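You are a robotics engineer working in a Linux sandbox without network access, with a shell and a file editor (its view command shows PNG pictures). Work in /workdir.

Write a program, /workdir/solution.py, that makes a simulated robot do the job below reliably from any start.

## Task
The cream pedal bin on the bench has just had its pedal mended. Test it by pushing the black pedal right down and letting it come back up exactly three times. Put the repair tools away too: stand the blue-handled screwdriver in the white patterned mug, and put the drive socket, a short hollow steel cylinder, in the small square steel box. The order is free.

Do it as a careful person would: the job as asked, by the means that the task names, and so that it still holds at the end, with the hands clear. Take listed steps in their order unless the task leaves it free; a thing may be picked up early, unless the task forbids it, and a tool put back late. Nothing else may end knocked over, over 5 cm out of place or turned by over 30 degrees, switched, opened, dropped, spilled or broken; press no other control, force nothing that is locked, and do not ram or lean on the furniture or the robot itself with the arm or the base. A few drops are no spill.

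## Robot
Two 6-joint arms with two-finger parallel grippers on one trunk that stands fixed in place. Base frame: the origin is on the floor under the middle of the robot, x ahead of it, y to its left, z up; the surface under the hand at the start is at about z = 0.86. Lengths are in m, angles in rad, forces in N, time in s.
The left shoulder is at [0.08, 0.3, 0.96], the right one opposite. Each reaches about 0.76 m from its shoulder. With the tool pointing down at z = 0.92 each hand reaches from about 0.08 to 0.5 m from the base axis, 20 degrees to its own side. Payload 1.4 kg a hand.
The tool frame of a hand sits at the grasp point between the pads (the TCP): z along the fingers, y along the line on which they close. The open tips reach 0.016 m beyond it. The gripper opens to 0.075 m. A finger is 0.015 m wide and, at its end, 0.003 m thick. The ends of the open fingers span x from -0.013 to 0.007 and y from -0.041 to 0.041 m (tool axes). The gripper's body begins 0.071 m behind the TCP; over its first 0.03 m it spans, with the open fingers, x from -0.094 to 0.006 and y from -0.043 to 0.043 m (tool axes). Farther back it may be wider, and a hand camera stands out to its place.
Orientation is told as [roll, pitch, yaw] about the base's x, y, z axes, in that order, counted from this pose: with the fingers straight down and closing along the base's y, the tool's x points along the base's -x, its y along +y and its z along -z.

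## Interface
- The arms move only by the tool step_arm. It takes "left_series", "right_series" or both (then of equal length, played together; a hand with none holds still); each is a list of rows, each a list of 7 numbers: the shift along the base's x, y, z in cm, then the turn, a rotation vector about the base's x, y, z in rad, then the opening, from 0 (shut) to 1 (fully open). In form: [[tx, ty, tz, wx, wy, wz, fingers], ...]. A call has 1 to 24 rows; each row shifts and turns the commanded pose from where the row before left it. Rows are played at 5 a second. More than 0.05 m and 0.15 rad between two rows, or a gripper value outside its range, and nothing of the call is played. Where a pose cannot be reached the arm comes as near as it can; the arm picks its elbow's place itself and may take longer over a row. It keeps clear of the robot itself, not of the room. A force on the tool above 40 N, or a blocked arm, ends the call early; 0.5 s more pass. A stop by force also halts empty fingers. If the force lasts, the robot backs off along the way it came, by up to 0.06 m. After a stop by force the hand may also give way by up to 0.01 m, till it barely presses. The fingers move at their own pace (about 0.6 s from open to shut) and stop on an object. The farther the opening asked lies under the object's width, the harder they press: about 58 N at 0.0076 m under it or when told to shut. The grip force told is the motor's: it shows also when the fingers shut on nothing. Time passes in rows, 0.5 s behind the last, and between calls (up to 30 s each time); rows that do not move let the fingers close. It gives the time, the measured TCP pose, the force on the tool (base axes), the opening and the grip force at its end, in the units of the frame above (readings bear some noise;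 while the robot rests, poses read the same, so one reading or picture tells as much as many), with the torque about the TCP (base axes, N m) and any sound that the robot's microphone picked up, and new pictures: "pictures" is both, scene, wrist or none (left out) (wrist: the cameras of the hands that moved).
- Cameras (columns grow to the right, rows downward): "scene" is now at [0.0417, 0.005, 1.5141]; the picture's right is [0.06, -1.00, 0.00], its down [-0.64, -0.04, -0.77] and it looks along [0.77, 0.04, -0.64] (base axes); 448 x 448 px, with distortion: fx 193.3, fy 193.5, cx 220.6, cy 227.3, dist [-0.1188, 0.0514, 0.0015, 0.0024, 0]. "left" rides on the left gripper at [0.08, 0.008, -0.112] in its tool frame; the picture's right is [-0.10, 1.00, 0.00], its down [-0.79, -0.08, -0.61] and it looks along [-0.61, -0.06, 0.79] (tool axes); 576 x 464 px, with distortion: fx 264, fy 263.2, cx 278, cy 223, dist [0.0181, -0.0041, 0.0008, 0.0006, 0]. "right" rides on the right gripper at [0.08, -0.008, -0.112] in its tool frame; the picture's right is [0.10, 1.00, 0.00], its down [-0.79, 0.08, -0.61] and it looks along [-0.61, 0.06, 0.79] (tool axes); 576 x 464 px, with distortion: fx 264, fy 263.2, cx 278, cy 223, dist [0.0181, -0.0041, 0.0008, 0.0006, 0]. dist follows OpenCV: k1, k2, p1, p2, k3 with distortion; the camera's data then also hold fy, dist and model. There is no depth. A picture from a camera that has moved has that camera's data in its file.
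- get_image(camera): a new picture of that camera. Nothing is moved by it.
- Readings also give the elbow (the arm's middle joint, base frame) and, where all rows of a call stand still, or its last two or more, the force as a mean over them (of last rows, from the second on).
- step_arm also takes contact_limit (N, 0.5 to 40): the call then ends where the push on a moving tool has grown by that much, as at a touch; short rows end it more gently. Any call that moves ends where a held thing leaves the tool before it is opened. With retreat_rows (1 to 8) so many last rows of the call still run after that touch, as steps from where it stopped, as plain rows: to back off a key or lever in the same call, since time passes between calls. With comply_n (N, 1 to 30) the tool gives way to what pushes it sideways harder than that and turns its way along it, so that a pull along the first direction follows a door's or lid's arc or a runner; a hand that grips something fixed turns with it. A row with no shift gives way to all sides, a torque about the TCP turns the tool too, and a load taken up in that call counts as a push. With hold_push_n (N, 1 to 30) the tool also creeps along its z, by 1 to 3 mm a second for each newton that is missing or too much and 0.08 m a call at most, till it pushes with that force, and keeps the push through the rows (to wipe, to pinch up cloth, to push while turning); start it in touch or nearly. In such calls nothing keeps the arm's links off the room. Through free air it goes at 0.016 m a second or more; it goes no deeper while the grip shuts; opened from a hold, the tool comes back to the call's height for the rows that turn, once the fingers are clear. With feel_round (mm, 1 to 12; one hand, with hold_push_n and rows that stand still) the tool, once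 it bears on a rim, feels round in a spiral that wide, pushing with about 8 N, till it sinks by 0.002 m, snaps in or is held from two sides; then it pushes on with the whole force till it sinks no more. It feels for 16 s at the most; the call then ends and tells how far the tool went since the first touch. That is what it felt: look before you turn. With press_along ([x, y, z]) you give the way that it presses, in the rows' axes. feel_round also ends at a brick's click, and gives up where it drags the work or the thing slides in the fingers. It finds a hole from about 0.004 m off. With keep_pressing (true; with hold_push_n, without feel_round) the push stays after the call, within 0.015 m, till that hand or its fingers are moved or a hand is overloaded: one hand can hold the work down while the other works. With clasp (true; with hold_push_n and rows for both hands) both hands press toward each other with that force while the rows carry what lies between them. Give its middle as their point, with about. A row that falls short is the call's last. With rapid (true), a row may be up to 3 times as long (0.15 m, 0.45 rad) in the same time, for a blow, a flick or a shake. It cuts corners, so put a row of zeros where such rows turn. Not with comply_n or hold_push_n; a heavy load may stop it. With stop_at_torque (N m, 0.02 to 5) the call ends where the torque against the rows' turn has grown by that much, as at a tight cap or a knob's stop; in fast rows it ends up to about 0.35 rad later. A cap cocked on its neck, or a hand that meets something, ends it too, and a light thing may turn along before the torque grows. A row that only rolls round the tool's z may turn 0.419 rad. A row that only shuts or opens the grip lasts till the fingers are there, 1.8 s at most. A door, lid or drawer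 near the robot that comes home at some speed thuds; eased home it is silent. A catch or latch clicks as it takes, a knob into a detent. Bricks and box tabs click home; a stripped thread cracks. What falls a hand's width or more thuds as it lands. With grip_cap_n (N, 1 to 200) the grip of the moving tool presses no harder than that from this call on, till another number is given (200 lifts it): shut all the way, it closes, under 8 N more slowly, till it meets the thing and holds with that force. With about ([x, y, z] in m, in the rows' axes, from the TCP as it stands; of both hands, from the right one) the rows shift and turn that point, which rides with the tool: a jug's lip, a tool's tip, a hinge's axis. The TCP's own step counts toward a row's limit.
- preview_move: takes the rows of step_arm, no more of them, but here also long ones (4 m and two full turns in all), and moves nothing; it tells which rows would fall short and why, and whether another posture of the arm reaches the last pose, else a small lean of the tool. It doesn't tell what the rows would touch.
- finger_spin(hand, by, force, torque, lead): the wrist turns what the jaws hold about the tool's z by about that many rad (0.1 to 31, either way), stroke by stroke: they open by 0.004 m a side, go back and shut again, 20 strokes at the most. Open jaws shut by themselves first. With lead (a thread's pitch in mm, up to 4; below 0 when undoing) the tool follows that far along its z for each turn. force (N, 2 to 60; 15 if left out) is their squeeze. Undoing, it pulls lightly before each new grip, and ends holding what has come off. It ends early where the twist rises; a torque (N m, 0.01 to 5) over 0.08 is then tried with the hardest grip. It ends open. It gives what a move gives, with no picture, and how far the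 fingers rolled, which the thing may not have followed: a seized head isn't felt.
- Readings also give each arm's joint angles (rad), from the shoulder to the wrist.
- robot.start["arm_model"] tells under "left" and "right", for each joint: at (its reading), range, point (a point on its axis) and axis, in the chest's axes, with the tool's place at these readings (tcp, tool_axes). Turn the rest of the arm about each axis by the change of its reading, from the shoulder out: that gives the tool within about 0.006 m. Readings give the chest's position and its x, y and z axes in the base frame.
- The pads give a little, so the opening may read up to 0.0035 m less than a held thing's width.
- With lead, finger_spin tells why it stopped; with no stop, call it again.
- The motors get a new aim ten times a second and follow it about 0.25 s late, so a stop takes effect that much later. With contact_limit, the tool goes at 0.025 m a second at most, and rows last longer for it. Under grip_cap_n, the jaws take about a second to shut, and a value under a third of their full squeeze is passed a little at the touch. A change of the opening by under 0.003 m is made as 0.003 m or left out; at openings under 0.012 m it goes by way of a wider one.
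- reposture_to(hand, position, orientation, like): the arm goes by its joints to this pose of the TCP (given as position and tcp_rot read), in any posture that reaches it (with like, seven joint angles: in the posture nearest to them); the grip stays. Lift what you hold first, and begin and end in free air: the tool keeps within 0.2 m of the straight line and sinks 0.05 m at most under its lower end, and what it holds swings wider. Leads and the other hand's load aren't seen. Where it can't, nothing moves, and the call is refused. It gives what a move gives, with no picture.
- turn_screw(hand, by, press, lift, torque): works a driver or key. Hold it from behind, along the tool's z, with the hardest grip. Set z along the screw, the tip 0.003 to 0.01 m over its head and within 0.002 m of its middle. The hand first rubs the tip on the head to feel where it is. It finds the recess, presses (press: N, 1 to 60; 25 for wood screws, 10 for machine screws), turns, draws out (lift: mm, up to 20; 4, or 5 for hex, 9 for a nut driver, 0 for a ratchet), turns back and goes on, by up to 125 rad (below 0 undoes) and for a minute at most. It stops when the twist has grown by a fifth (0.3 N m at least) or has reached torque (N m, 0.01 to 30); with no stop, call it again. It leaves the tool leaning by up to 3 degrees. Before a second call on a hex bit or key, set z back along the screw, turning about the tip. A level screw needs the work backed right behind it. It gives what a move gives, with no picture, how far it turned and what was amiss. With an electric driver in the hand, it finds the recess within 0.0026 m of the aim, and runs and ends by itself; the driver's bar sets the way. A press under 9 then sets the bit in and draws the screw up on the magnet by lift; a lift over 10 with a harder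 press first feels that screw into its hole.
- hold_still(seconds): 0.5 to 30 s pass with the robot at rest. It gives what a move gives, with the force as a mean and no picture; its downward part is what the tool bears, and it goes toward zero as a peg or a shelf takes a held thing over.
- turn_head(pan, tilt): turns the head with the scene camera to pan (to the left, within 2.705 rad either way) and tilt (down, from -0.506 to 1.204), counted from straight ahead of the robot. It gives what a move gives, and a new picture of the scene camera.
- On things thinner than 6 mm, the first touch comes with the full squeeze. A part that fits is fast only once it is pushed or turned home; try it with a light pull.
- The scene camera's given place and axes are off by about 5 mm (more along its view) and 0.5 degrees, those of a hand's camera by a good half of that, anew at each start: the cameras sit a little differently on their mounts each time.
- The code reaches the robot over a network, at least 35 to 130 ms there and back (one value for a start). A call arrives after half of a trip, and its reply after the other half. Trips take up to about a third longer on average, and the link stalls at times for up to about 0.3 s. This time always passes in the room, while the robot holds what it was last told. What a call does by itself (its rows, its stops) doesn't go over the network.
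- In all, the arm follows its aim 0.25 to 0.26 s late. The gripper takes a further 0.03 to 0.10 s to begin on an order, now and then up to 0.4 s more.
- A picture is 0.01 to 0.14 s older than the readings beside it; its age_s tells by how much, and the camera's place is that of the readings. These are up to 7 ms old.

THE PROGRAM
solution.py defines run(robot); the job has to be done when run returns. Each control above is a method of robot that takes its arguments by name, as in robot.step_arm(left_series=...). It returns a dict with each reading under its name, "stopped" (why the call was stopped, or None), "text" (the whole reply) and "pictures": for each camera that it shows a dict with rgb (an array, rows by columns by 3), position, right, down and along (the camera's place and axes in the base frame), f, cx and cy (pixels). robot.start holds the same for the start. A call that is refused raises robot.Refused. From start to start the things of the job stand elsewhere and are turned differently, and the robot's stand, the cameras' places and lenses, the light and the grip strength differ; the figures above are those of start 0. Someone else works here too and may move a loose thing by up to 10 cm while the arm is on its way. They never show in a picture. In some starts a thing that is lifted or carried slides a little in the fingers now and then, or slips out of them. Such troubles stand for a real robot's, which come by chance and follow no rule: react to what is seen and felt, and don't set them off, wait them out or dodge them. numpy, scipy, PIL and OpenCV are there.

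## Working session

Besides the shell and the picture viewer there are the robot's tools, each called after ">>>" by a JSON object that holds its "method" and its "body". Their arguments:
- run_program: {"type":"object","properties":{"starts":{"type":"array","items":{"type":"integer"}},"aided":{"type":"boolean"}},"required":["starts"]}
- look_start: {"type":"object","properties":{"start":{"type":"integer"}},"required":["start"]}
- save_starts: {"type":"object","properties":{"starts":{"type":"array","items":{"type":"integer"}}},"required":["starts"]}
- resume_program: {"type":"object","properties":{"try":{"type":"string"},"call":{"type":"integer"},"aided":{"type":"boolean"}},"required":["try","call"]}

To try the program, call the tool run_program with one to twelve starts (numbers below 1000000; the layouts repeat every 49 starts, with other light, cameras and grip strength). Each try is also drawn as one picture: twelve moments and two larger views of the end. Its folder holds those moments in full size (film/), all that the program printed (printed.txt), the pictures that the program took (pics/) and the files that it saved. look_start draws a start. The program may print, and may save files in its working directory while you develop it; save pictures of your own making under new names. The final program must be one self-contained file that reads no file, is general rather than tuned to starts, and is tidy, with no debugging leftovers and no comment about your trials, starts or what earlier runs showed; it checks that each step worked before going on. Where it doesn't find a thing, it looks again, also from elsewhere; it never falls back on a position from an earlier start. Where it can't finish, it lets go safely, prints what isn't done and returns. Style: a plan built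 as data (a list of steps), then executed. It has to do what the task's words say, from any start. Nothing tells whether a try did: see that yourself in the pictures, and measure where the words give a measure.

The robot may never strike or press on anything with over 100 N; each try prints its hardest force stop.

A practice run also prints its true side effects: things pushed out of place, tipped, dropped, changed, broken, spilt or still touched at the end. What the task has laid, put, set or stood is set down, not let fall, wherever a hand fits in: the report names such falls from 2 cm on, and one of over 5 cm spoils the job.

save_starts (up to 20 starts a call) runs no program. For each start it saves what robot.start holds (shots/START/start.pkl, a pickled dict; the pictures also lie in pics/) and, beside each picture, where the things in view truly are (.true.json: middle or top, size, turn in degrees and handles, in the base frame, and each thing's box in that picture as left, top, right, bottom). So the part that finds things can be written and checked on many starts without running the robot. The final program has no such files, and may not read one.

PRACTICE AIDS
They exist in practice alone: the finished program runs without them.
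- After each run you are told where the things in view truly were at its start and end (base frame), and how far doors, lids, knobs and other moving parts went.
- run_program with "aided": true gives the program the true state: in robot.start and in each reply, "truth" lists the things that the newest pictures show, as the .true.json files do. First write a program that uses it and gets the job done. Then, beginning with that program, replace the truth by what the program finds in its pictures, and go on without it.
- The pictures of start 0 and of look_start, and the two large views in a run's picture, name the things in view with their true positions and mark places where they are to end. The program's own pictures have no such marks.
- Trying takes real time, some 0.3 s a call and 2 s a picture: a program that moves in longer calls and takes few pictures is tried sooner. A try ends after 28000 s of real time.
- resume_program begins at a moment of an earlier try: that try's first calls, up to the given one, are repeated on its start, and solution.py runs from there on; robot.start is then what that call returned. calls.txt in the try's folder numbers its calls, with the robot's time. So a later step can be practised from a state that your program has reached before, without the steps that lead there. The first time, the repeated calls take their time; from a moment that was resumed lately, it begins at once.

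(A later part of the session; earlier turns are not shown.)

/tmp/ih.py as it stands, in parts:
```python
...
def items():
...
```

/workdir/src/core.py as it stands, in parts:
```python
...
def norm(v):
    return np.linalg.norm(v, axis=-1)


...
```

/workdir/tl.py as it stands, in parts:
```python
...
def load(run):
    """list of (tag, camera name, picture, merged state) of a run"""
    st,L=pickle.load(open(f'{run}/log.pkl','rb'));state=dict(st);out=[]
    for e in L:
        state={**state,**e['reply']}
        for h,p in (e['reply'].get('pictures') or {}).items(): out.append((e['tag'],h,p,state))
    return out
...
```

>>> {"method": "run_program", "body": {"starts": [1016,1017,1018,1019,1020,1022,1025,1027,1028,500123,731907,288461]}}

```text
start 1016: the program ran to its end; ended at 213 s after 154 calls; force stops 2, the hardest at 40 N; side effects: none; picture: runs/033_start1016/film.png
truly, at the start (base frame, m): pedal middle [0.686, -0.1, 0.899], turned to -0.0 degrees (shut 0.0, open 6.0); 70 mm blue screwdriver middle [0.45, 0.077, 0.873], turned -118.0 degrees; site mug top [0.712, 0.161, 0.866], turned -77.0 degrees; 19 mm drive socket middle [0.573, -0.158, 0.875], turned 83.0 degrees; steel back box top [0.595, -0.345, 0.863], turned 166.0 degrees; steel back box middle [0.595, -0.345, 0.872], turned 166.0 degrees; stud finder middle [0.51, 0.52, 0.874], turned -80.0 degrees; patterned mug middle [0.716, 0.143, 0.913], turned -77.0 degrees; voltage pen middle [0.747, -0.438, 0.87], turned 85.0 degrees; voltage pen switch middle [0.742, -0.491, 0.884], turned to -0.0 degrees (shut 0.0, open 40.0)
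truly, at the end (base frame, m): pedal middle [0.687, -0.1, 0.899], turned to -0.0 degrees (shut 0.0, open 6.0); 70 mm blue screwdriver middle [0.724, 0.159, 0.943], turned 176.0 degrees; 19 mm drive socket middle [0.588, -0.351, 0.879], turned 71.0 degrees; steel back box top [0.595, -0.345, 0.863], turned 166.0 degrees; stud finder middle [0.51, 0.52, 0.874], turned -80.0 degrees; extractor nozzle middle [0.451, 0.827, 0.889], turned 1.0 degrees; laser stand crank middle [0.578, 0.82, 1.023], turned to -0.0 degrees (shut 0.0, open 1080.0)
truly, parts that move: pedal turns from 0 (shut) to 6 (open) degrees: -0 at the start, -0 to 6.5 on the way, -0 at the end; voltage pen switch turns from 0 (shut) to 40 (open) degrees: -0 at the start, -0 to -0 on the way, -0 at the end; laser stand crank turns from 0 (shut) to 1080 (open) degrees: -0 at the start, -0 to -0 on the way, -0 at the end; pedal bin lid turns from 0 (shut) to 94 (open) degrees: -0 at the start, -0 to 37 on the way, -0 at the end; stud finder switch turns from 0 (shut) to 40 (open) degrees: -0 at the start, -0 to -0 on the way, -0 at the end; wall screw slides from 0 (shut) to 20 (open) mm: 0 at the start, 0 to 0 on the way, 0 at the end
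second press of the pedal: stopped in row 6 (right hand): the force on the tool passed its limit at 40 N (the readings are from after the stop); the commanded pose is now the measured one
All done.

start 1017: the program ran to its end; ended at 169 s after 126 calls; force stops 0; side effects: none; picture: runs/033_start1017/film.png
truly, at the start (base frame, m): pedal middle [0.688, -0.15, 0.899], turned to -0.0 degrees (shut 0.0, open 6.0); 70 mm blue screwdriver middle [0.458, 0.079, 0.873], turned -114.0 degrees; site mug top [0.769, 0.226, 0.866], turned 3.0 degrees; 19 mm drive socket middle [0.506, -0.294, 0.875], turned -132.0 degrees; steel back box top [0.623, -0.307, 0.863], turned -5.0 degrees; stud finder switch middle [0.508, 0.47, 0.893], turned to -0.0 degrees (shut 0.0, open 40.0); stud finder middle [0.51, 0.47, 0.874], turned -80.0 degrees; steel back box middle [0.623, -0.307, 0.872], turned -5.0 degrees; patterned mug middle [0.788, 0.227, 0.913], turned 3.0 degrees; voltage pen middle [0.749, -0.488, 0.87], turned 85.0 degrees; voltage pen switch middle [0.744, -0.541, 0.884], turned to -0.0 degrees (shut 0.0, open 40.0)
truly, at the end (base frame, m): pedal middle [0.688, -0.15, 0.899], turned to -0.0 degrees (shut 0.0, open 6.0); 70 mm blue screwdriver middle [0.757, 0.226, 0.943], turned -1.0 degrees; site mug top [0.769, 0.226, 0.866], turned 2.0 degrees; 19 mm drive socket middle [0.621, -0.304, 0.879], turned -132.0 degrees; steel back box top [0.623, -0.307, 0.863], turned -5.0 degrees; extractor nozzle middle [0.451, 0.777, 0.889], turned 1.0 degrees; stud finder middle [0.51, 0.47, 0.874], turned -80.0 degrees
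truly, parts that move: pedal turns from 0 (shut) to 6 (open) degrees: -0 at the start, -0 to 6.5 on the way, -0 at the end; stud finder switch turns from 0 (shut) to 40 (open) degrees: -0 at the start, -0 to -0 on the way, -0 at the end; voltage pen switch turns from 0 (shut) to 40 (open) degrees: -0 at the start, -0 to -0 on the way, -0 at the end; pedal bin lid turns from 0 (shut) to 94 (open) degrees: -0 at the start, -0 to 36.4 on the way, -0 at the end; wall screw slides from 0 (shut) to 20 (open) mm: 0 at the start, 0 to 0 on the way, 0 at the end
All done.

start 1018: the program ran to its end; ended at 167 s after 126 calls; force stops 0; side effects: none; picture: runs/033_start1018/film.png
truly, at the start (base frame, m): pedal middle [0.612, -0.05, 0.899], turned to -0.0 degrees (shut 0.0, open 6.0); 70 mm blue screwdriver middle [0.478, 0.243, 0.873], turned -83.0 degrees; site mug top [0.736, 0.225, 0.866], turned -27.0 degrees; 19 mm drive socket middle [0.376, -0.129, 0.875], turned 148.0 degrees; steel back box top [0.481, -0.289, 0.863], turned 32.0 degrees; steel back box middle [0.481, -0.289, 0.872], turned 32.0 degrees; stud finder middle [0.46, 0.57, 0.874], turned -80.0 degrees; voltage pen middle [0.673, -0.388, 0.87], turned 85.0 degrees; patterned mug middle [0.753, 0.216, 0.913], turned -27.0 degrees; pedal bin middle [0.762, -0.05, 1.032], turned -90.0 degrees
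truly, at the end (base frame, m): pedal middle [0.612, -0.05, 0.899], turned to -0.0 degrees (shut 0.0, open 6.0); 70 mm blue screwdriver middle [0.739, 0.228, 0.951], turned -65.0 degrees; site mug top [0.736, 0.225, 0.866], turned -27.0 degrees; 19 mm drive socket middle [0.483, -0.294, 0.879], turned 113.0 degrees; steel back box top [0.481, -0.29, 0.863], turned 32.0 degrees; stud finder switch middle [0.458, 0.57, 0.893], turned to -0.0 degrees (shut 0.0, open 40.0); stud finder middle [0.46, 0.57, 0.874], turned -80.0 degrees; steel back box middle [0.481, -0.29, 0.872], turned 32.0 degrees
truly, parts that move: pedal turns from 0 (shut) to 6 (open) degrees: -0 at the start, -0 to 6.5 on the way, -0 at the end; stud finder switch turns from 0 (shut) to 40 (open) degrees: -0 at the start, -0 to -0 on the way, -0 at the end; pedal bin lid turns from 0 (shut) to 94 (open) degrees: -0 at the start, -0 to 33.3 on the way, -0 at the end; voltage pen switch turns from 0 (shut) to 40 (open) degrees: -0 at the start, -0 to -0 on the way, -0 at the end; wall screw slides from 0 (shut) to 20 (open) mm: 0 at the start, 0 to 0 on the way, 0 at the end
All done.

start 1019: the program ran to its end; ended at 211 s after 151 calls; force stops 0; side effects: none; picture: runs/033_start1019/film.png
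truly, at the start (base frame, m): pedal middle [0.668, 0.05, 0.899], turned to -0.0 degrees (shut 0.0, open 6.0); 70 mm blue screwdriver middle [0.535, 0.207, 0.873], turned 59.0 degrees; 19 mm drive socket middle [0.527, 0.047, 0.875], turned -149.0 degrees; steel back box top [0.521, -0.26, 0.863], turned -87.0 degrees; steel back box middle [0.521, -0.26, 0.872], turned -87.0 degrees; patterned mug middle [0.679, 0.293, 0.913], turned 79.0 degrees; voltage pen middle [0.729, -0.288, 0.87], turned 85.0 degrees
truly, at the end (base frame, m): pedal middle [0.668, 0.05, 0.899], turned to -0.0 degrees (shut 0.0, open 6.0); 70 mm blue screwdriver middle [0.683, 0.265, 0.943], turned 128.0 degrees; 19 mm drive socket middle [0.534, -0.259, 0.879], turned -174.0 degrees; steel back box top [0.522, -0.259, 0.863], turned -86.0 degrees; stud finder middle [0.61, 0.67, 0.874], turned -80.0 degrees
truly, parts that move: pedal turns from 0 (shut) to 6 (open) degrees: -0 at the start, -0 to 6.5 on the way, -0 at the end; pedal bin lid turns from 0 (shut) to 94 (open) degrees: -0 at the start, -0 to 16.6 on the way, -0 at the end; stud finder switch turns from 0 (shut) to 40 (open) degrees: -0 at the start, -0 to -0 on the way, -0 at the end; voltage pen switch turns from 0 (shut) to 40 (open) degrees: -0 at the start, -0 to -0 on the way, -0 at the end; wall screw slides from 0 (shut) to 20 (open) mm: 0 at the start, 0 to 0 on the way, 0 at the end
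stand the screwdriver in the mug: the left hand is stopped 0.022 m too high
All done.

start 1020: the program ran to its end; ended at 167 s after 126 calls; force stops 0; side effects: none; picture: runs/033_start1020/film.png
truly, at the start (base frame, m): pedal middle [0.684, -0.1, 0.899], turned to -0.0 degrees (shut 0.0, open 6.0); 70 mm blue screwdriver middle [0.454, 0.169, 0.873], turned 98.0 degrees; site mug top [0.708, 0.163, 0.866], turned 129.0 degrees; 19 mm drive socket middle [0.568, -0.051, 0.875], turned -41.0 degrees; steel back box top [0.586, -0.276, 0.863], turned -28.0 degrees; steel back box middle [0.586, -0.276, 0.872], turned -28.0 degrees; stud finder switch middle [0.508, 0.52, 0.893], turned to -0.0 degrees (shut 0.0, open 40.0); stud finder middle [0.51, 0.52, 0.874], turned -80.0 degrees; patterned mug middle [0.696, 0.177, 0.913], turned 129.0 degrees; voltage pen middle [0.745, -0.438, 0.87], turned 85.0 degrees; voltage pen switch middle [0.74, -0.491, 0.884], turned to -0.0 degrees (shut 0.0, open 40.0)
truly, at the end (base frame, m): pedal middle [0.684, -0.1, 0.899], turned to -0.0 degrees (shut 0.0, open 6.0); 70 mm blue screwdriver middle [0.694, 0.169, 0.943], turned 7.0 degrees; site mug top [0.708, 0.163, 0.866], turned 129.0 degrees; 19 mm drive socket middle [0.594, -0.271, 0.879], turned -56.0 degrees; steel back box top [0.588, -0.271, 0.863], turned -28.0 degrees; stud finder middle [0.51, 0.52, 0.874], turned -80.0 degrees; extractor nozzle middle [0.451, 0.827, 0.889], turned 1.0 degrees
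truly, parts that move: pedal turns from 0 (shut) to 6 (open) degrees: -0 at the start, -0 to 6.5 on the way, -0 at the end; stud finder switch turns from 0 (shut) to 40 (open) degrees: -0 at the start, -0 to -0 on the way, -0 at the end; voltage pen switch turns from 0 (shut) to 40 (open) degrees: -0 at the start, -0 to -0 on the way, -0 at the end; pedal bin lid turns from 0 (shut) to 94 (open) degrees: -0 at the start, -0 to 23.3 on the way, -0 at the end; wall screw slides from 0 (shut) to 20 (open) mm: 0 at the start, 0 to 0 on the way, 0 at the end
All done.

start 1022: the program ran to its end; ended at 171 s after 125 calls; force stops 0; side effects: none; picture: runs/033_start1022/film.png
truly, at the start (base frame, m): pedal middle [0.622, -0.1, 0.899], turned to -0.0 degrees (shut 0.0, open 6.0); 70 mm blue screwdriver middle [0.489, 0.228, 0.873], turned 66.0 degrees; site mug top [0.715, 0.248, 0.866], turned 178.0 degrees; 19 mm drive socket middle [0.534, -0.164, 0.875], turned 110.0 degrees; steel back box middle [0.521, -0.357, 0.872], turned -118.0 degrees; stud finder middle [0.46, 0.52, 0.874], turned -80.0 degrees; patterned mug middle [0.696, 0.249, 0.913], turned 178.0 degrees; voltage pen middle [0.683, -0.438, 0.87], turned 85.0 degrees; voltage pen switch middle [0.678, -0.491, 0.884], turned to -0.0 degrees (shut 0.0, open 40.0); pedal bin middle [0.772, -0.1, 1.032], turned -90.0 degrees
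truly, at the end (base frame, m): pedal middle [0.622, -0.1, 0.899], turned to -0.0 degrees (shut 0.0, open 6.0); 70 mm blue screwdriver middle [0.726, 0.24, 0.943], turned 129.0 degrees; site mug top [0.715, 0.248, 0.866], turned 178.0 degrees; 19 mm drive socket middle [0.524, -0.362, 0.879], turned 103.0 degrees; steel back box top [0.521, -0.357, 0.863], turned -118.0 degrees; stud finder middle [0.46, 0.52, 0.874], turned -80.0 degrees; extractor nozzle middle [0.401, 0.827, 0.889], turned 1.0 degrees; steel back box middle [0.521, -0.357, 0.872], turned -118.0 degrees; line laser middle [0.58, 0.82, 0.97], turned -90.0 degrees
truly, parts that move: pedal turns from 0 (shut) to 6 (open) degrees: -0 at the start, -0 to 6.5 on the way, -0 at the end; voltage pen switch turns from 0 (shut) to 40 (open) degrees: -0 at the start, -0 to -0 on the way, -0 at the end; pedal bin lid turns from 0 (shut) to 94 (open) degrees: -0 at the start, -0 to 22.6 on the way, -0 at the end; wall screw slides from 0 (shut) to 20 (open) mm: 0 at the start, 0 to 0 on the way, 0 at the end
All done.

start 1025: the program ran to its end; ended at 167 s after 125 calls; force stops 0; side effects: none; picture: runs/033_start1025/film.png
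truly, at the start (base frame, m): pedal middle [0.62, 0.05, 0.899], turned to -0.0 degrees (shut 0.0, open 6.0); 70 mm blue screwdriver middle [0.476, 0.224, 0.873], turned 64.0 degrees; site mug top [0.735, 0.28, 0.866], turned 137.0 degrees; 19 mm drive socket middle [0.484, -0.097, 0.875], turned -92.0 degrees; steel back box top [0.585, -0.306, 0.863], turned -12.0 degrees; steel back box middle [0.585, -0.306, 0.872], turned -12.0 degrees; voltage pen middle [0.681, -0.288, 0.87], turned 85.0 degrees; patterned mug middle [0.721, 0.293, 0.913], turned 137.0 degrees
truly, at the end (base frame, m): pedal middle [0.62, 0.05, 0.899], turned to -0.0 degrees (shut 0.0, open 6.0); 70 mm blue screwdriver middle [0.748, 0.275, 0.943], turned 131.0 degrees; site mug top [0.735, 0.28, 0.866], turned 137.0 degrees; 19 mm drive socket middle [0.594, -0.311, 0.879], turned -91.0 degrees; steel back box top [0.591, -0.307, 0.863], turned -11.0 degrees; stud finder switch middle [0.408, 0.67, 0.893], turned to -0.0 degrees (shut 0.0, open 40.0); stud finder middle [0.41, 0.67, 0.874], turned -80.0 degrees
truly, parts that move: pedal turns from 0 (shut) to 6 (open) degrees: -0 at the start, -0 to 6.5 on the way, -0 at the end; stud finder switch turns from 0 (shut) to 40 (open) degrees: -0 at the start, -0 to -0 on the way, -0 at the end; pedal bin lid turns from 0 (shut) to 94 (open) degrees: -0 at the start, -0 to 18.3 on the way, -0 at the end; voltage pen switch turns from 0 (shut) to 40 (open) degrees: -0 at the start, -0 to -0 on the way, -0 at the end; wall screw slides from 0 (shut) to 20 (open) mm: 0 at the start, 0 to 0 on the way, 0 at the end
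All done.

start 1027: the program ran to its end; ended at 176 s after 130 calls; force stops 1, the hardest at 40 N; side effects: none; picture: runs/033_start1027/film.png
truly, at the start (base frame, m): pedal middle [0.6, 0.098, 0.899], turned to -0.0 degrees (shut 0.0, open 6.0); 70 mm blue screwdriver middle [0.523, 0.29, 0.873], turned -79.0 degrees; site mug top [0.709, 0.367, 0.866], turned -134.0 degrees; 19 mm drive socket middle [0.551, -0.012, 0.875], turned -147.0 degrees; steel back box top [0.497, -0.204, 0.863], turned 86.0 degrees; steel back box middle [0.497, -0.204, 0.872], turned 86.0 degrees; voltage pen middle [0.661, -0.24, 0.87], turned 85.0 degrees; patterned mug middle [0.696, 0.354, 0.913], turned -134.0 degrees; pedal bin middle [0.75, 0.098, 1.032], turned -90.0 degrees
truly, at the end (base frame, m): pedal middle [0.6, 0.098, 0.899], turned to -0.0 degrees (shut 0.0, open 6.0); 70 mm blue screwdriver middle [0.718, 0.357, 0.943], turned 149.0 degrees; site mug top [0.709, 0.367, 0.866], turned -134.0 degrees; 19 mm drive socket middle [0.499, -0.202, 0.879], turned -154.0 degrees; steel back box top [0.496, -0.204, 0.863], turned 86.0 degrees; stud finder middle [0.51, 0.62, 0.874], turned -80.0 degrees; extractor nozzle middle [0.451, 0.927, 0.889], turned 1.0 degrees
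truly, parts that move: pedal turns from 0 (shut) to 6 (open) degrees: -0 at the start, -0 to 6.5 on the way, -0 at the end; pedal bin lid turns from 0 (shut) to 94 (open) degrees: -0 at the start, -0 to 21.8 on the way, -0 at the end; voltage pen switch turns from 0 (shut) to 40 (open) degrees: -0 at the start, -0 to -0 on the way, -0 at the end; wall screw slides from 0 (shut) to 20 (open) mm: 0 at the start, 0 to 0 on the way, 0 at the end
first press of the pedal: stopped in row 18 (left hand): the force on the tool passed its limit at 40 N (the readings are from after the stop); the commanded pose is now the measured one
All done.

start 1028: the program ran to its end; ended at 208 s after 150 calls; force stops 0; side effects: none; picture: runs/033_start1028/film.png
truly, at the start (base frame, m): pedal middle [0.589, -0.15, 0.899], turned to -0.0 degrees (shut 0.0, open 6.0); 70 mm blue screwdriver middle [0.465, 0.213, 0.873], turned -17.0 degrees; site mug top [0.737, 0.099, 0.866], turned 12.0 degrees; 19 mm drive socket middle [0.506, -0.273, 0.875], turned 91.0 degrees; steel back box middle [0.557, -0.353, 0.872], turned -178.0 degrees; stud finder middle [0.41, 0.47, 0.874], turned -80.0 degrees; voltage pen middle [0.65, -0.488, 0.87], turned 85.0 degrees; voltage pen switch middle [0.645, -0.541, 0.884], turned to -0.0 degrees (shut 0.0, open 40.0); pedal bin middle [0.739, -0.15, 1.032], turned -90.0 degrees; patterned mug middle [0.755, 0.103, 0.913], turned 12.0 degrees
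truly, at the end (base frame, m): pedal middle [0.589, -0.15, 0.899], turned to -0.0 degrees (shut 0.0, open 6.0); 70 mm blue screwdriver middle [0.747, 0.106, 0.943], turned -145.0 degrees; site mug top [0.737, 0.099, 0.866], turned 12.0 degrees; 19 mm drive socket middle [0.558, -0.355, 0.879], turned 91.0 degrees; steel back box top [0.557, -0.353, 0.863], turned -178.0 degrees; stud finder switch middle [0.408, 0.47, 0.893], turned to -0.0 degrees (shut 0.0, open 40.0); stud finder middle [0.41, 0.47, 0.874], turned -80.0 degrees; line laser middle [0.53, 0.77, 0.97], turned -90.0 degrees; steel back box middle [0.557, -0.353, 0.872], turned -178.0 degrees; voltage pen switch middle [0.645, -0.541, 0.884], turned to -0.0 degrees (shut 0.0, open 40.0)
truly, parts that move: pedal turns from 0 (shut) to 6 (open) degrees: -0 at the start, -0 to 6.5 on the way, -0 at the end; voltage pen switch turns from 0 (shut) to 40 (open) degrees: -0 at the start, -0 to -0 on the way, -0 at the end; stud finder switch turns from 0 (shut) to 40 (open) degrees: -0 at the start, -0 to -0 on the way, -0 at the end; pedal bin lid turns from 0 (shut) to 94 (open) degrees: -0 at the start, -0 to 31 on the way, -0 at the end; wall screw slides from 0 (shut) to 20 (open) mm: 0 at the start, 0 to 0 on the way, 0 at the end
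All done.

start 500123: the program ran to its end; ended at 196 s after 135 calls; force stops 0; side effects: none; picture: runs/033_start500123/film.png
truly, at the start (base frame, m): pedal middle [0.672, 0.0, 0.899], turned to -0.0 degrees (shut 0.0, open 6.0); 70 mm blue screwdriver middle [0.416, 0.196, 0.873], turned -75.0 degrees; site mug top [0.761, 0.289, 0.866], turned -137.0 degrees; 19 mm drive socket middle [0.556, -0.061, 0.875], turned 57.0 degrees; steel back box top [0.628, -0.237, 0.863], turned 83.0 degrees; steel back box middle [0.628, -0.237, 0.872], turned 83.0 degrees; voltage pen middle [0.733, -0.338, 0.87], turned 85.0 degrees; patterned mug middle [0.747, 0.276, 0.913], turned -137.0 degrees
truly, at the end (base frame, m): pedal middle [0.672, 0.0, 0.899], turned to -0.0 degrees (shut 0.0, open 6.0); 70 mm blue screwdriver middle [0.748, 0.291, 0.942], turned -25.0 degrees; site mug top [0.761, 0.289, 0.866], turned -137.0 degrees; 19 mm drive socket middle [0.633, -0.226, 0.879], turned 36.0 degrees; steel back box top [0.628, -0.233, 0.863], turned 83.0 degrees; stud finder switch middle [0.458, 0.62, 0.893], turned to -0.0 degrees (shut 0.0, open 40.0); stud finder middle [0.46, 0.62, 0.874], turned -80.0 degrees
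truly, parts that move: pedal turns from 0 (shut) to 6 (open) degrees: -0 at the start, -0 to 6.5 on the way, -0 at the end; stud finder switch turns from 0 (shut) to 40 (open) degrees: -0 at the start, -0 to -0 on the way, -0 at the end; pedal bin lid turns from 0 (shut) to 94 (open) degrees: -0 at the start, -0 to 33.1 on the way, -0 at the end; voltage pen switch turns from 0 (shut) to 40 (open) degrees: -0 at the start, -0 to -0 on the way, -0 at the end; wall screw slides from 0 (shut) to 20 (open) mm: 0 at the start, 0 to 0 on the way, 0 at the end
All done.

start 731907: the program ran to its end; ended at 174 s after 131 calls; force stops 0; side effects: none; picture: runs/033_start731907/film.png
truly, at the start (base frame, m): pedal middle [0.734, -0.05, 0.899], turned to -0.0 degrees (shut 0.0, open 6.0); 70 mm blue screwdriver middle [0.531, 0.094, 0.873], turned 46.0 degrees; site mug top [0.748, 0.239, 0.866], turned 160.0 degrees; 19 mm drive socket middle [0.663, -0.097, 0.875], turned 82.0 degrees; steel back box top [0.571, -0.235, 0.863], turned 118.0 degrees; steel back box middle [0.571, -0.235, 0.872], turned 118.0 degrees; stud finder middle [0.51, 0.57, 0.874], turned -80.0 degrees; patterned mug middle [0.73, 0.245, 0.913], turned 160.0 degrees; voltage pen middle [0.795, -0.388, 0.87], turned 85.0 degrees; voltage pen switch middle [0.79, -0.441, 0.884], turned to -0.0 degrees (shut 0.0, open 40.0)
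truly, at the end (base frame, m): pedal middle [0.734, -0.05, 0.899], turned to -0.0 degrees (shut 0.0, open 6.0); 70 mm blue screwdriver middle [0.735, 0.241, 0.942], turned 0.0 degrees; site mug top [0.748, 0.239, 0.866], turned 160.0 degrees; 19 mm drive socket middle [0.573, -0.232, 0.879], turned 68.0 degrees; steel back box top [0.571, -0.233, 0.863], turned 118.0 degrees; stud finder middle [0.51, 0.57, 0.874], turned -80.0 degrees; extractor nozzle middle [0.451, 0.877, 0.889], turned 1.0 degrees
truly, parts that move: pedal turns from 0 (shut) to 6 (open) degrees: -0 at the start, -0 to 6.5 on the way, -0 at the end; voltage pen switch turns from 0 (shut) to 40 (open) degrees: -0 at the start, -0 to -0 on the way, -0 at the end; pedal bin lid turns from 0 (shut) to 94 (open) degrees: -0 at the start, -0 to 34.9 on the way, -0 at the end; wall screw slides from 0 (shut) to 20 (open) mm: 0 at the start, 0 to 0 on the way, 0 at the end
All done.

start 288461: the program ran to its end; ended at 168 s after 128 calls; force stops 0; side effects: none; picture: runs/033_start288461/film.png
truly, at the start (base frame, m): pedal middle [0.6, 0.098, 0.899], turned to -0.0 degrees (shut 0.0, open 6.0); 70 mm blue screwdriver middle [0.523, 0.29, 0.873], turned -79.0 degrees; 19 mm drive socket middle [0.551, -0.012, 0.875], turned -147.0 degrees; steel back box top [0.497, -0.204, 0.863], turned 86.0 degrees; steel back box middle [0.497, -0.204, 0.872], turned 86.0 degrees; voltage pen middle [0.661, -0.24, 0.87], turned 85.0 degrees; patterned mug middle [0.696, 0.354, 0.913], turned -134.0 degrees; pedal bin middle [0.75, 0.098, 1.032], turned -90.0 degrees
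truly, at the end (base frame, m): pedal middle [0.6, 0.098, 0.899], turned to -0.0 degrees (shut 0.0, open 6.0); 70 mm blue screwdriver middle [0.718, 0.356, 0.943], turned 154.0 degrees; site mug top [0.709, 0.367, 0.866], turned -134.0 degrees; 19 mm drive socket middle [0.502, -0.201, 0.879], turned -163.0 degrees; steel back box top [0.498, -0.203, 0.863], turned 86.0 degrees; stud finder middle [0.51, 0.62, 0.874], turned -80.0 degrees; extractor nozzle middle [0.451, 0.927, 0.889], turned 1.0 degrees
truly, parts that move: pedal turns from 0 (shut) to 6 (open) degrees: -0 at the start, -0 to 6.5 on the way, -0 at the end; pedal bin lid turns from 0 (shut) to 94 (open) degrees: -0 at the start, -0 to 15.1 on the way, -0 at the end; stud finder switch turns from 0 (shut) to 40 (open) degrees: -0 at the start, -0 to -0 on the way, -0 at the end; voltage pen switch turns from 0 (shut) to 40 (open) degrees: -0 at the start, -0 to -0 on the way, -0 at the end; wall screw slides from 0 (shut) to 20 (open) mm: 0 at the start, 0 to 0 on the way, 0 at the end
All done.
```

```bash
cd /workdir; cat /tmp/c.py; cat pn.py; python pn.py 033_start1016 stroke push lid released; python pn.py 033_start1027 stroke push lid released; grep -n -i "click\|thud\|stopped" runs/033_start1016/calls.txt | head -30
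```

```text
"""c.py run from to: list calls with commanded and measured"""
import sys;sys.path.insert(0,'/workdir')
from tl import *
np.set_printoptions(precision=3,suppress=True,linewidth=220)
st,L=pickle.load(open(glob.glob('/workdir/runs/'+sys.argv[1])[0]+'/log.pkl','rb'));state=dict(st)
a,b=int(sys.argv[2]),int(sys.argv[3])
for i,e in enumerate(L):
    prev=dict(state);state.update(e['reply'])
    if not a<=i+1<=b: continue
    if e['control']!='step_arm': print(i+1,e['control'],e['args'] if e['control']!='reposture_to' else '');continue
    for h in('left','right'):
        if h+'_series' in e['args']:
            r=np.array(e['args'][h+'_series']);arm=[x for x in Body(FakeRobot(state)).arms if x.name==h][0]
            print(i+1,h[0],len(r),'cmd',r[:,:3].sum(0)/100,'moved',np.array(state[h+'_position'])-prev[h+'_position'],'at',arm.pose[0],'z',arm.pose[1][:,2],'F',np.array(state[h+'_force']).round(0),'op',state[h+'_opening'],(e['reply']['stopped'] or '')[:50],e['reply'].get('heard') or '')
"""pn.py run kinds...: print notes"""
import pickle,sys,glob,numpy as np
np.set_printoptions(precision=3,suppress=True,linewidth=220)
def f(x):
    if isinstance(x,(float,np.floating)): return f'{x:.3f}'
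    if isinstance(x,np.ndarray): return str(x) if x.ndim<2 else 'R'
    if isinstance(x,(list,tuple)): return '('+' '.join(map(f,x))+')'
    return str(x)
if __name__=='__main__':
  for run in sorted(glob.glob('runs/'+sys.argv[1])):
    print('==',run,open(run+'/printed.txt').read().strip()[:600])
    for i,n in pickle.load(open(run+'/notes.pkl','rb')):
        if n[0] in sys.argv[2:] or len(sys.argv)<3: print(i,*map(f,n))
== runs/033_start1016 second press of the pedal: stopped in row 6 (right hand): the force on the tool passed its limit at 40 N (the readings are from after the stop); the commanded pose is now the measured one
All done.
52 stroke 18.500 6.316 [ 0.505  1.07   0.815  0.357  2.069 -1.219] [ 0.008  0.144  0.082  0.22  -0.189  0.058]
53 push [ 0.01   0.007 -0.034] [-0.013 -0.047  0.16   0.081 -0.137  0.006] click
54 lid -1.010
56 released clickthud
57 lid 0.538
70 stroke 18.500 6.909 [ 0.494  1.17   0.542  0.591  2.048 -1.218] [ 0.007  0.145  0.083  0.201 -0.193  0.054]
91 stroke 18.500 6.266 [ 0.503  0.972  0.992  0.285  2.042 -1.226] [ 0.007  0.141  0.08   0.221 -0.185  0.057]
92 push [ 0.002  0.005 -0.031] [ 0.002  0.046  0.03   0.087 -0.042  0.016] click
93 lid -1.050
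95 released clickthud
96 lid 0.545
113 stroke 18.500 5.974 [ 0.508  0.947  1.069  0.197  2.06  -1.241] [ 0.008  0.14   0.08   0.232 -0.184  0.059]
114 push [ 0.001  0.005 -0.03 ] [ 0.001  0.051  0.012  0.102 -0.041  0.017] click
115 lid -1.024
117 released clickthud
118 lid 0.542
== runs/033_start1027 first press of the pedal: stopped in row 18 (left hand): the force on the tool passed its limit at 40 N (the readings are from after the stop); the commanded pose is now the measured one
All done.
50 stroke 18.500 7.400 [ 0.535  0.826  1.07   0.699  1.885 -1.126] [ 0.006  0.122  0.066  0.091 -0.173  0.032]
56 lid 0.540
68 stroke 18.500 7.400 [ 0.528  0.815  1.085  0.692  1.877 -1.129] [ 0.006  0.122  0.066  0.092 -0.17   0.032]
69 push [-0.001 -0.003 -0.03 ] [-0.001  0.052  0.023  0.042 -0.064  0.01 ] click
70 lid -0.980
72 released clickthud
73 lid 0.724
85 stroke 18.500 7.400 [ 0.536  0.823  1.069  0.707  1.886 -1.108] [ 0.006  0.122  0.065  0.087 -0.172  0.032]
86 push [-0.001 -0.003 -0.031] [ 0.     0.045  0.038  0.022 -0.06   0.012] click
87 lid -0.998
89 released clickthud
90 lid 0.687
```

```bash
cd /workdir; export OMP_NUM_THREADS=1; python /tmp/c.py 033_start1016 44 95; echo; python /tmp/c.py 033_start1027 44 72
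```

```text
44 r 3 cmd [0.02  0.002 0.008] moved [0.017 0.005 0.02 ] at [ 0.666 -0.083  0.97 ] z [ 0.803 -0.092 -0.589] F [-11.  -7.  -2.] op 0.0  
45 get_image {'camera': 'right'}
46 r 4 cmd [ 0.011 -0.007 -0.033] moved [ 0.012 -0.006 -0.023] at [ 0.678 -0.089  0.946] z [ 0.811 -0.093 -0.578] F [1. 1. 2.] op 0.0  
47 r 3 cmd [ 0.    0.   -0.01] moved [ 0.001  0.    -0.011] at [ 0.679 -0.089  0.935] z [ 0.808 -0.095 -0.582] F [-4. -1.  0.] op 0.0  
48 r 2 cmd [ 0.     0.    -0.006] moved [ 0.004  0.002 -0.003] at [ 0.683 -0.087  0.932] z [ 0.823 -0.09  -0.56 ] F [8. 5. 4.] op 0.0  
49 r 2 cmd [ 0.     0.    -0.006] moved [ 0.     0.    -0.001] at [ 0.684 -0.087  0.932] z [ 0.825 -0.088 -0.558] F [-1. -1.  3.] op 0.0  
50 r 2 cmd [ 0.     0.    -0.006] moved [ 0.003  0.001 -0.   ] at [ 0.686 -0.086  0.931] z [ 0.836 -0.083 -0.543] F [3. 2. 2.] op 0.0  
51 r 1 cmd [0.    0.    0.011] moved [-0.001 -0.001  0.001] at [ 0.685 -0.086  0.932] z [ 0.833 -0.085 -0.546] F [-3. -1.  1.] op 0.0  
52 get_image {'camera': 'right'}
53 r 24 cmd [-0.006  0.006 -0.111] moved [ 0.01   0.008 -0.034] at [ 0.695 -0.079  0.898] z [ 0.859 -0.129 -0.496] F [-12.  -4.  12.] op 0.0  click
54 get_image {'camera': 'scene'}
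55 r 7 cmd [ 0.019 -0.001  0.092] moved [ 0.    -0.002  0.012] at [ 0.695 -0.081  0.91 ] z [ 0.848 -0.113 -0.518] F [2. 3. 1.] op 0.0  
56 r 5 cmd [-0.036 -0.008  0.05 ] moved [-0.034 -0.013  0.032] at [ 0.661 -0.093  0.942] z [ 0.801 -0.104 -0.59 ] F [9. 5. 0.] op 0.0  thud
57 get_image {'camera': 'scene'}
58 get_image {'camera': 'scene'}
59 r 2 cmd [-0.011  0.007  0.012] moved [-0.012  0.005  0.009] at [ 0.649 -0.089  0.951] z [ 0.774 -0.102 -0.626] F [-0. -1. -2.] op 0.0  
60 get_image {'camera': 'right'}
61 r 3 cmd [0.018 0.003 0.009] moved [0.016 0.006 0.022] at [ 0.665 -0.083  0.972] z [ 0.783 -0.094 -0.615] F [-13.  -8.  -3.] op 0.0  
62 get_image {'camera': 'right'}
63 r 5 cmd [ 0.023 -0.004 -0.029] moved [ 0.026 -0.001 -0.004] at [ 0.692 -0.084  0.969] z [ 0.819 -0.075 -0.569] F [-10.  -5.   2.] op 0.0  
64 r 1 cmd [-0.003 -0.004  0.   ] moved [-0.007 -0.005 -0.029] at [ 0.685 -0.089  0.939] z [ 0.785 -0.098 -0.612] F [12.  7.  2.] op 0.0  
65 r 1 cmd [0.004 0.002 0.   ] moved [0.005 0.002 0.023] at [ 0.69  -0.087  0.962] z [ 0.808 -0.082 -0.583] F [-12.  -5.   1.] op 0.0  
66 r 4 cmd [ 0.    0.   -0.02] moved [-0.001 -0.002 -0.042] at [ 0.688 -0.088  0.92 ] z [ 0.782 -0.1   -0.615] F [11.  8.  2.] op 0.0  
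67 r 2 cmd [ 0.     0.    -0.006] moved [0.005 0.002 0.013] at [ 0.694 -0.086  0.933] z [ 0.809 -0.086 -0.581] F [4. 4. 4.] op 0.0  
68 r 2 cmd [ 0.     0.    -0.006] moved [ 0.003  0.    -0.002] at [ 0.697 -0.085  0.932] z [ 0.822 -0.084 -0.564] F [8. 6. 3.] op 0.0  
69 r 1 cmd [0.    0.    0.021] moved [-0.007 -0.004  0.01 ] at [ 0.69  -0.089  0.942] z [ 0.8   -0.091 -0.594] F [-5. -2.  0.] op 0.0  
70 get_image {'camera': 'right'}
71 r 24 cmd [-0.011  0.003 -0.119] moved [0.016 0.011 0.   ] at [ 0.706 -0.078  0.942] z [ 0.862 -0.113 -0.494] F [-21. -11.  -1.] op 0.0 stopped in row 6 (right hand): the force on the to thud
72 hold_still {'seconds': 1.5}
73 r 4 cmd [-0.035  0.005  0.061] moved [-0.033  0.006  0.067] at [ 0.67  -0.073  0.996] z [ 0.854 -0.112 -0.509] F [8. 5. 3.] op 0.0  
74 reposture_to 
75 r 22 cmd [-0.452 -0.508  0.014] moved [-0.453 -0.515  0.005] at [ 0.219 -0.587  1.013] z [ 0.16  -0.293 -0.943] F [ 3. -3.  2.] op 0.0  
76 get_image {'camera': 'scene'}
77 r 21 cmd [ 0.41  0.49 -0.01] moved [ 0.407  0.498 -0.012] at [ 0.626 -0.089  1.001] z [ 0.733 -0.051 -0.678] F [-12.  -7.  -4.] op 0.0  
78 get_image {'camera': 'right'}
79 r 1 cmd [0. 0. 0.] moved [0. 0. 0.] at [ 0.626 -0.089  1.001] z [ 0.733 -0.051 -0.678] F [-7. -4. -2.] op 0.0  
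80 r 2 cmd [ 0.019  0.007 -0.004] moved [ 0.019  0.004 -0.003] at [ 0.645 -0.085  0.998] z [ 0.805 -0.063 -0.591] F [-6. -4. -2.] op 0.0  
81 get_image {'camera': 'right'}
82 r 3 cmd [ 0.005 -0.002 -0.023] moved [ 0.004 -0.001 -0.013] at [ 0.649 -0.085  0.985] z [ 0.811 -0.062 -0.582] F [ 0. -0.  2.] op 0.0  
83 get_image {'camera': 'right'}
84 r 5 cmd [ 0.017 -0.007 -0.033] moved [ 0.016 -0.01  -0.04 ] at [ 0.665 -0.095  0.945] z [ 0.804 -0.074 -0.59 ] F [-4. -2. -0.] op 0.0  
85 r 2 cmd [ 0.     0.    -0.006] moved [0.002 0.001 0.   ] at [ 0.667 -0.093  0.945] z [ 0.809 -0.07  -0.583] F [-2. -1.  1.] op 0.0  
86 r 2 cmd [ 0.     0.    -0.006] moved [ 0.001  0.001 -0.005] at [ 0.668 -0.092  0.94 ] z [ 0.812 -0.068 -0.579] F [-4. -2.  2.] op 0.0  
87 r 2 cmd [ 0.     0.    -0.006] moved [ 0.    -0.001 -0.007] at [ 0.669 -0.093  0.934] z [ 0.811 -0.07  -0.581] F [-2. -0.  2.] op 0.0  
88 r 2 cmd [ 0.     0.    -0.006] moved [ 0.001  0.001 -0.002] at [ 0.67  -0.092  0.932] z [ 0.817 -0.066 -0.573] F [-3. -2.  2.] op 0.0  
89 r 2 cmd [ 0.     0.    -0.006] moved [ 0.002  0.001 -0.   ] at [ 0.672 -0.091  0.931] z [ 0.827 -0.062 -0.559] F [0. 1. 2.] op 0.0  
90 r 1 cmd [0.    0.    0.007] moved [-0.    -0.001  0.001] at [ 0.672 -0.092  0.932] z [ 0.827 -0.063 -0.559] F [-3. -1.  2.] op 0.0  
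91 get_image {'camera': 'right'}
92 r 24 cmd [-0.016  0.002 -0.073] moved [ 0.002  0.005 -0.031] at [ 0.674 -0.087  0.901] z [ 0.831 -0.039 -0.555] F [-1.  0.  5.] op 0.0  click
93 get_image {'camera': 'scene'}
94 r 7 cmd [ 0.02  -0.001  0.09 ] moved [-0.001 -0.005  0.024] at [ 0.672 -0.092  0.926] z [ 0.82  -0.067 -0.568] F [ 0.  1. -2.] op 0.0  
95 r 4 cmd [-0.024  0.001  0.05 ] moved [-0.024  0.001  0.049] at [ 0.648 -0.091  0.975] z [ 0.799 -0.07  -0.598] F [ 5.  4. -0.] op 0.0  thud

44 l 4 cmd [ 0.011  0.002 -0.034] moved [ 0.01   0.    -0.031] at [0.586 0.091 0.935] z [ 0.561  0.012 -0.828] F [-2. -0.  0.] op 0.0  
45 l 2 cmd [ 0.     0.    -0.006] moved [ 0.    -0.    -0.007] at [0.586 0.091 0.927] z [ 0.56   0.012 -0.829] F [ 1. -1.  1.] op 0.0  
46 l 2 cmd [ 0.     0.    -0.006] moved [ 0.    -0.    -0.006] at [0.586 0.09  0.922] z [ 0.56   0.012 -0.829] F [ 0. -1.  1.] op 0.0  
47 l 2 cmd [ 0.     0.    -0.006] moved [ 0.002 -0.001 -0.001] at [0.588 0.09  0.921] z [ 0.568  0.01  -0.823] F [ 4. -2.  4.] op 0.0  
48 l 2 cmd [ 0.     0.    -0.006] moved [ 0.002 -0.001 -0.001] at [0.591 0.089 0.92 ] z [ 0.583  0.014 -0.812] F [ 2. -3.  7.] op 0.0  
49 l 1 cmd [0.    0.    0.008] moved [-0.  0.  0.] at [0.59  0.089 0.921] z [ 0.583  0.014 -0.812] F [-3.  2.  1.] op 0.0  
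50 get_image {'camera': 'left'}
51 l 24 cmd [-0.017 -0.005 -0.063] moved [ 0.005 -0.001 -0.024] at [0.596 0.088 0.897] z [ 0.615  0.015 -0.788] F [ 2. -1.  1.] op 0.0 stopped in row 18 (left hand): the force on the to click
52 hold_still {'seconds': 1.5}
53 l 4 cmd [-0.023 -0.001  0.066] moved [-0.028  0.003  0.047] at [0.567 0.091 0.944] z [ 0.569  0.024 -0.822] F [ 5. -1. -2.] op 0.0  thud
54 reposture_to 
55 l 21 cmd [-0.348  0.49   0.067] moved [-0.345  0.49   0.067] at [0.222 0.582 1.01 ] z [ 0.163  0.293 -0.942] F [2. 4. 2.] op 0.0  
56 get_image {'camera': 'scene'}
57 get_image {'camera': 'scene'}
58 l 21 cmd [ 0.336 -0.494 -0.004] moved [ 0.331 -0.497  0.002] at [0.553 0.085 1.012] z [ 0.548  0.004 -0.836] F [-8.  6. -3.] op 0.0  
59 get_image {'camera': 'left'}
60 l 4 cmd [ 0.02   0.004 -0.051] moved [ 0.021  0.004 -0.046] at [0.575 0.089 0.966] z [ 0.558  0.008 -0.83 ] F [-3.  1.  1.] op 0.0  
61 get_image {'camera': 'left'}
62 l 4 cmd [ 0.01   0.005 -0.03 ] moved [ 0.011  0.003 -0.03 ] at [0.585 0.093 0.935] z [ 0.559  0.008 -0.829] F [-1.  0.  2.] op 0.0  
63 l 2 cmd [ 0.     0.    -0.006] moved [ 0.001  0.    -0.007] at [0.587 0.093 0.928] z [ 0.558  0.008 -0.83 ] F [-0. -0.  2.] op 0.0  
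64 l 2 cmd [ 0.     0.    -0.006] moved [ 0.     0.    -0.006] at [0.587 0.093 0.922] z [ 0.56   0.008 -0.829] F [ 2. -2.  2.] op 0.0  
65 l 2 cmd [ 0.     0.    -0.006] moved [ 0.002 -0.001 -0.   ] at [0.589 0.093 0.921] z [ 0.572  0.009 -0.82 ] F [ 6. -5.  4.] op 0.0  
66 l 2 cmd [ 0.     0.    -0.006] moved [ 0.002  0.    -0.001] at [0.591 0.093 0.921] z [ 0.582  0.01  -0.813] F [ 2. -2.  5.] op 0.0  
67 l 1 cmd [0.    0.    0.008] moved [-0.     0.     0.001] at [0.59  0.093 0.921] z [ 0.582  0.01  -0.813] F [-3.  2.  1.] op 0.0  
68 get_image {'camera': 'left'}
69 l 24 cmd [-0.016 -0.004 -0.063] moved [-0.001 -0.003 -0.03 ] at [0.59  0.09  0.891] z [ 0.583  0.002 -0.812] F [ 3. -4.  9.] op 0.0  click
70 get_image {'camera': 'scene'}
71 l 6 cmd [0.02  0.002 0.078] moved [-0.001  0.001  0.028] at [0.589 0.091 0.919] z [ 0.571  0.011 -0.821] F [ 3. -2. -1.] op 0.0  
72 l 4 cmd [-0.015  0.002  0.043] moved [-0.013  0.005  0.044] at [0.575 0.096 0.963] z [ 0.542  0.019 -0.84 ] F [-3.  2. -2.] op 0.0  thud
```

```bash
cd /workdir; export OMP_NUM_THREADS=1; cat > /tmp/osc.py <<'E'
import sys;sys.path.insert(0,'/workdir')
from tl import *
np.set_printoptions(precision=3,suppress=True,linewidth=220)
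for run in sorted(glob.glob('/workdir/runs/'+sys.argv[1])):
    st,L=pickle.load(open(run+'/log.pkl','rb'));state=dict(st);out=[]
    for i,e in enumerate(L):
        prev=dict(state);state.update(e['reply'])
        if e['control']=='get_image':
            for h in('left','right'):
                d=np.array(state[h+'_position'])-prev[h+'_position']
                if norm(d)>0.003: out.append((i+1,h[0],e['args']['camera'][0],round(norm(d),3),round(state['t']-prev['t'],2)))
    print(run[-16:],out)
print([k for k in L[2]['reply']], L[2]['control'])
E
python /tmp/osc.py '03[0-3]*'
```

```text
ns/030_start1006 []
ns/030_start1007 []
ns/030_start1012 []
ns/030_start1021 []
ns/030_start1023 []
uns/030_start980 []
uns/030_start986 []
uns/030_start987 []
uns/030_start988 []
uns/030_start992 []
uns/030_start993 []
uns/030_start996 []
ns/031_start1000 []
ns/031_start1001 []
uns/031_start981 []
uns/031_start983 []
uns/031_start984 []
uns/031_start989 []
uns/031_start990 []
uns/031_start991 []
uns/031_start994 []
uns/031_start995 []
uns/031_start997 []
uns/031_start998 []
ns/032_start1002 []
ns/032_start1003 []
ns/032_start1004 []
ns/032_start1005 []
ns/032_start1009 []
ns/032_start1010 []
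ns/032_start1011 []
ns/032_start1014 []
ns/032_start1015 []
uns/032_start995 []
uns/032_start997 []
uns/032_start998 []
ns/033_start1016 []
ns/033_start1017 []
ns/033_start1018 []
ns/033_start1019 []
ns/033_start1020 []
ns/033_start1022 []
ns/033_start1025 []
ns/033_start1027 []
ns/033_start1028 []
/033_start288461 []
/033_start500123 []
/033_start731907 []
['stopped', 'text', 't', 'left_position', 'left_tcp_rot', 'left_force', 'left_ft_torque', 'left_opening', 'left_finger_force', 'left_joint angles', 'left_elbow', 'right_position', 'right_tcp_rot', 'right_force', 'right_ft_torque', 'right_opening', 'right_finger_force', 'right_joint angles', 'right_elbow', 'chest position', 'chest axes', 'head pan, tilt', 'pictures'] turn_head
```

```bash
cd /workdir; export OMP_NUM_THREADS=1; cat > /tmp/osc2.py <<'E'
import sys;sys.path.insert(0,'/workdir')
from tl import *
np.set_printoptions(precision=4,suppress=True,linewidth=220)
st,L=pickle.load(open('/workdir/runs/033_start1016/log.pkl','rb'));state=dict(st)
for i in range(57,72):
    e=L[i];r=e['reply']
    print(i+1,e['control'],r.get('t'),r.get('right_position'),r.get('right_joint angles'),r.get('right_force'))
    for c,p in (r.get('pictures') or {}).items(): print('    ',c,np.array(p['position']),p.get('age_s'),list(p))
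print(L[61]['reply'].keys(), L[61]['reply']['text'])
print(L[70]['reply']['text'])
E
python /tmp/osc2.py; sed -n 58,73p runs/033_start1016/calls.txt | cut -c1-200
```

```text
58 get_image None None None None
     scene [ 0.0345 -0.0024  1.5013] 0.095 ['position', 'right', 'down', 'along', 'f', 'cx', 'cy', 'fy', 'dist', 'model', 'age_s', 'rgb']
59 step_arm 82.9 [0.6492, -0.089, 0.9509] [0.529, 0.949, 0.0, 0.894, 0.522, 2.07, -1.182] [-0.4, -1.1, -2.3]
60 get_image None None None None
     right [ 0.5613 -0.1574  1.0301] 0.074 ['position', 'right', 'down', 'along', 'f', 'cx', 'cy', 'fy', 'dist', 'model', 'age_s', 'rgb']
61 step_arm 85.5 [0.6653, -0.0829, 0.9724] [0.524, 1.061, 0.0, 0.606, 0.675, 2.063, -1.185] [-12.7, -8.2, -3.0]
62 get_image None None None None
     right [ 0.5765 -0.1524  1.0497] 0.076 ['position', 'right', 'down', 'along', 'f', 'cx', 'cy', 'fy', 'dist', 'model', 'age_s', 'rgb']
63 step_arm 87.6 [0.6916, -0.0835, 0.9686] [0.499, 1.201, 0.0, 0.391, 0.675, 2.046, -1.206] [-10.3, -5.2, 1.6]
64 step_arm 88.4 [0.6849, -0.0889, 0.9393] [0.499, 1.173, 0.0, 0.529, 0.634, 2.051, -1.213] [11.5, 7.0, 1.5]
65 step_arm 89.2 [0.6898, -0.0867, 0.9624] [0.497, 1.182, 0.0, 0.442, 0.663, 2.046, -1.213] [-11.5, -5.2, 0.6]
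66 step_arm 90.7 [0.6884, -0.0882, 0.92] [0.496, 1.204, 0.0, 0.541, 0.592, 2.049, -1.215] [11.0, 7.5, 1.6]
67 step_arm 91.7 [0.6939, -0.0858, 0.9333] [0.496, 1.187, 0.0, 0.552, 0.546, 2.051, -1.215] [3.8, 4.1, 3.7]
68 step_arm 92.8 [0.6967, -0.0854, 0.9317] [0.496, 1.178, 0.0, 0.59, 0.492, 2.054, -1.216] [8.0, 6.1, 2.7]
69 step_arm 93.6 [0.6901, -0.0893, 0.9421] [0.494, 1.169, 0.0, 0.541, 0.592, 2.047, -1.218] [-4.9, -1.8, 0.5]
70 get_image None None None None
     right [ 0.5984 -0.1595  1.012 ] 0.088 ['position', 'right', 'down', 'along', 'f', 'cx', 'cy', 'fy', 'dist', 'model', 'age_s', 'rgb']
71 step_arm 95.5 [0.7063, -0.078, 0.9422] [0.51, 1.26, 0.0, 0.445, 0.482, 2.117, -1.22] [-21.0, -11.4, -1.4]
72 hold_still 96.3 [0.7033, -0.0787, 0.9287] [0.513, 1.274, 0.0, 0.459, 0.485, 2.128, -1.222] [10.5, 6.5, -0.6]
dict_keys(['stopped', 'text', 'taken', 'pictures']) taken
t: 95.5
left_position: [0.2187, 0.578, 1.008]
left_tcp_rot: [0.003, -0.33, 1.047]
left_force: [0.2, 0.8, 0.1]
left_ft_torque: [0.01, 0.01, -0.04]
left_opening: 0.075
left_finger_force: 0.0
left_joint angles: [-1.051, 0.049, 0.0, 1.658, 1.105, 1.573, -0.003]
left_elbow: [0.0761, 0.329, 1.2242]
right_position: [0.7063, -0.078, 0.9422]
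right_tcp_rot: [-1.054, 0.002, 1.442]
right_force: [-21.0, -11.4, -1.4]
right_ft_torque: [0.02, 0.11, 0.0]
right_opening: 0.0
right_finger_force: 43.8
right_joint angles: [0.51, 1.26, 0.0, 0.445, 0.482, 2.117, -1.22]
right_elbow: [0.2971, -0.167, 1.041]
right joints allow a turn about the tool's z of: [0.0, -0.698]
chest position: [-0.0001, 0.0001, 0.9601]
chest axes: [[1.0, 0.0, 0.0001], [0.0, 1.0, 0.0], [-0.0001, 0.0, 1.0]]
head pan, tilt: [-0.03, 0.848]
heard: thud
stops so far: 1, the hardest at 40 N
stopped in row 6 (right hand): the force on the tool passed its limit at 40 N (the readings are from after the stop); the commanded pose is now the measured one
58 80.6 s get_image
59 82.9 s step_arm
60 83.0 s get_image
61 85.5 s step_arm
62 85.6 s get_image
63 87.6 s step_arm
64 88.4 s step_arm
65 89.2 s step_arm
66 90.7 s step_arm
67 91.7 s step_arm
68 92.8 s step_arm
69 93.6 s step_arm
70 93.7 s get_image
71 95.5 s step_arm
72 96.3 s hold_still
73 97.7 s step_arm
```

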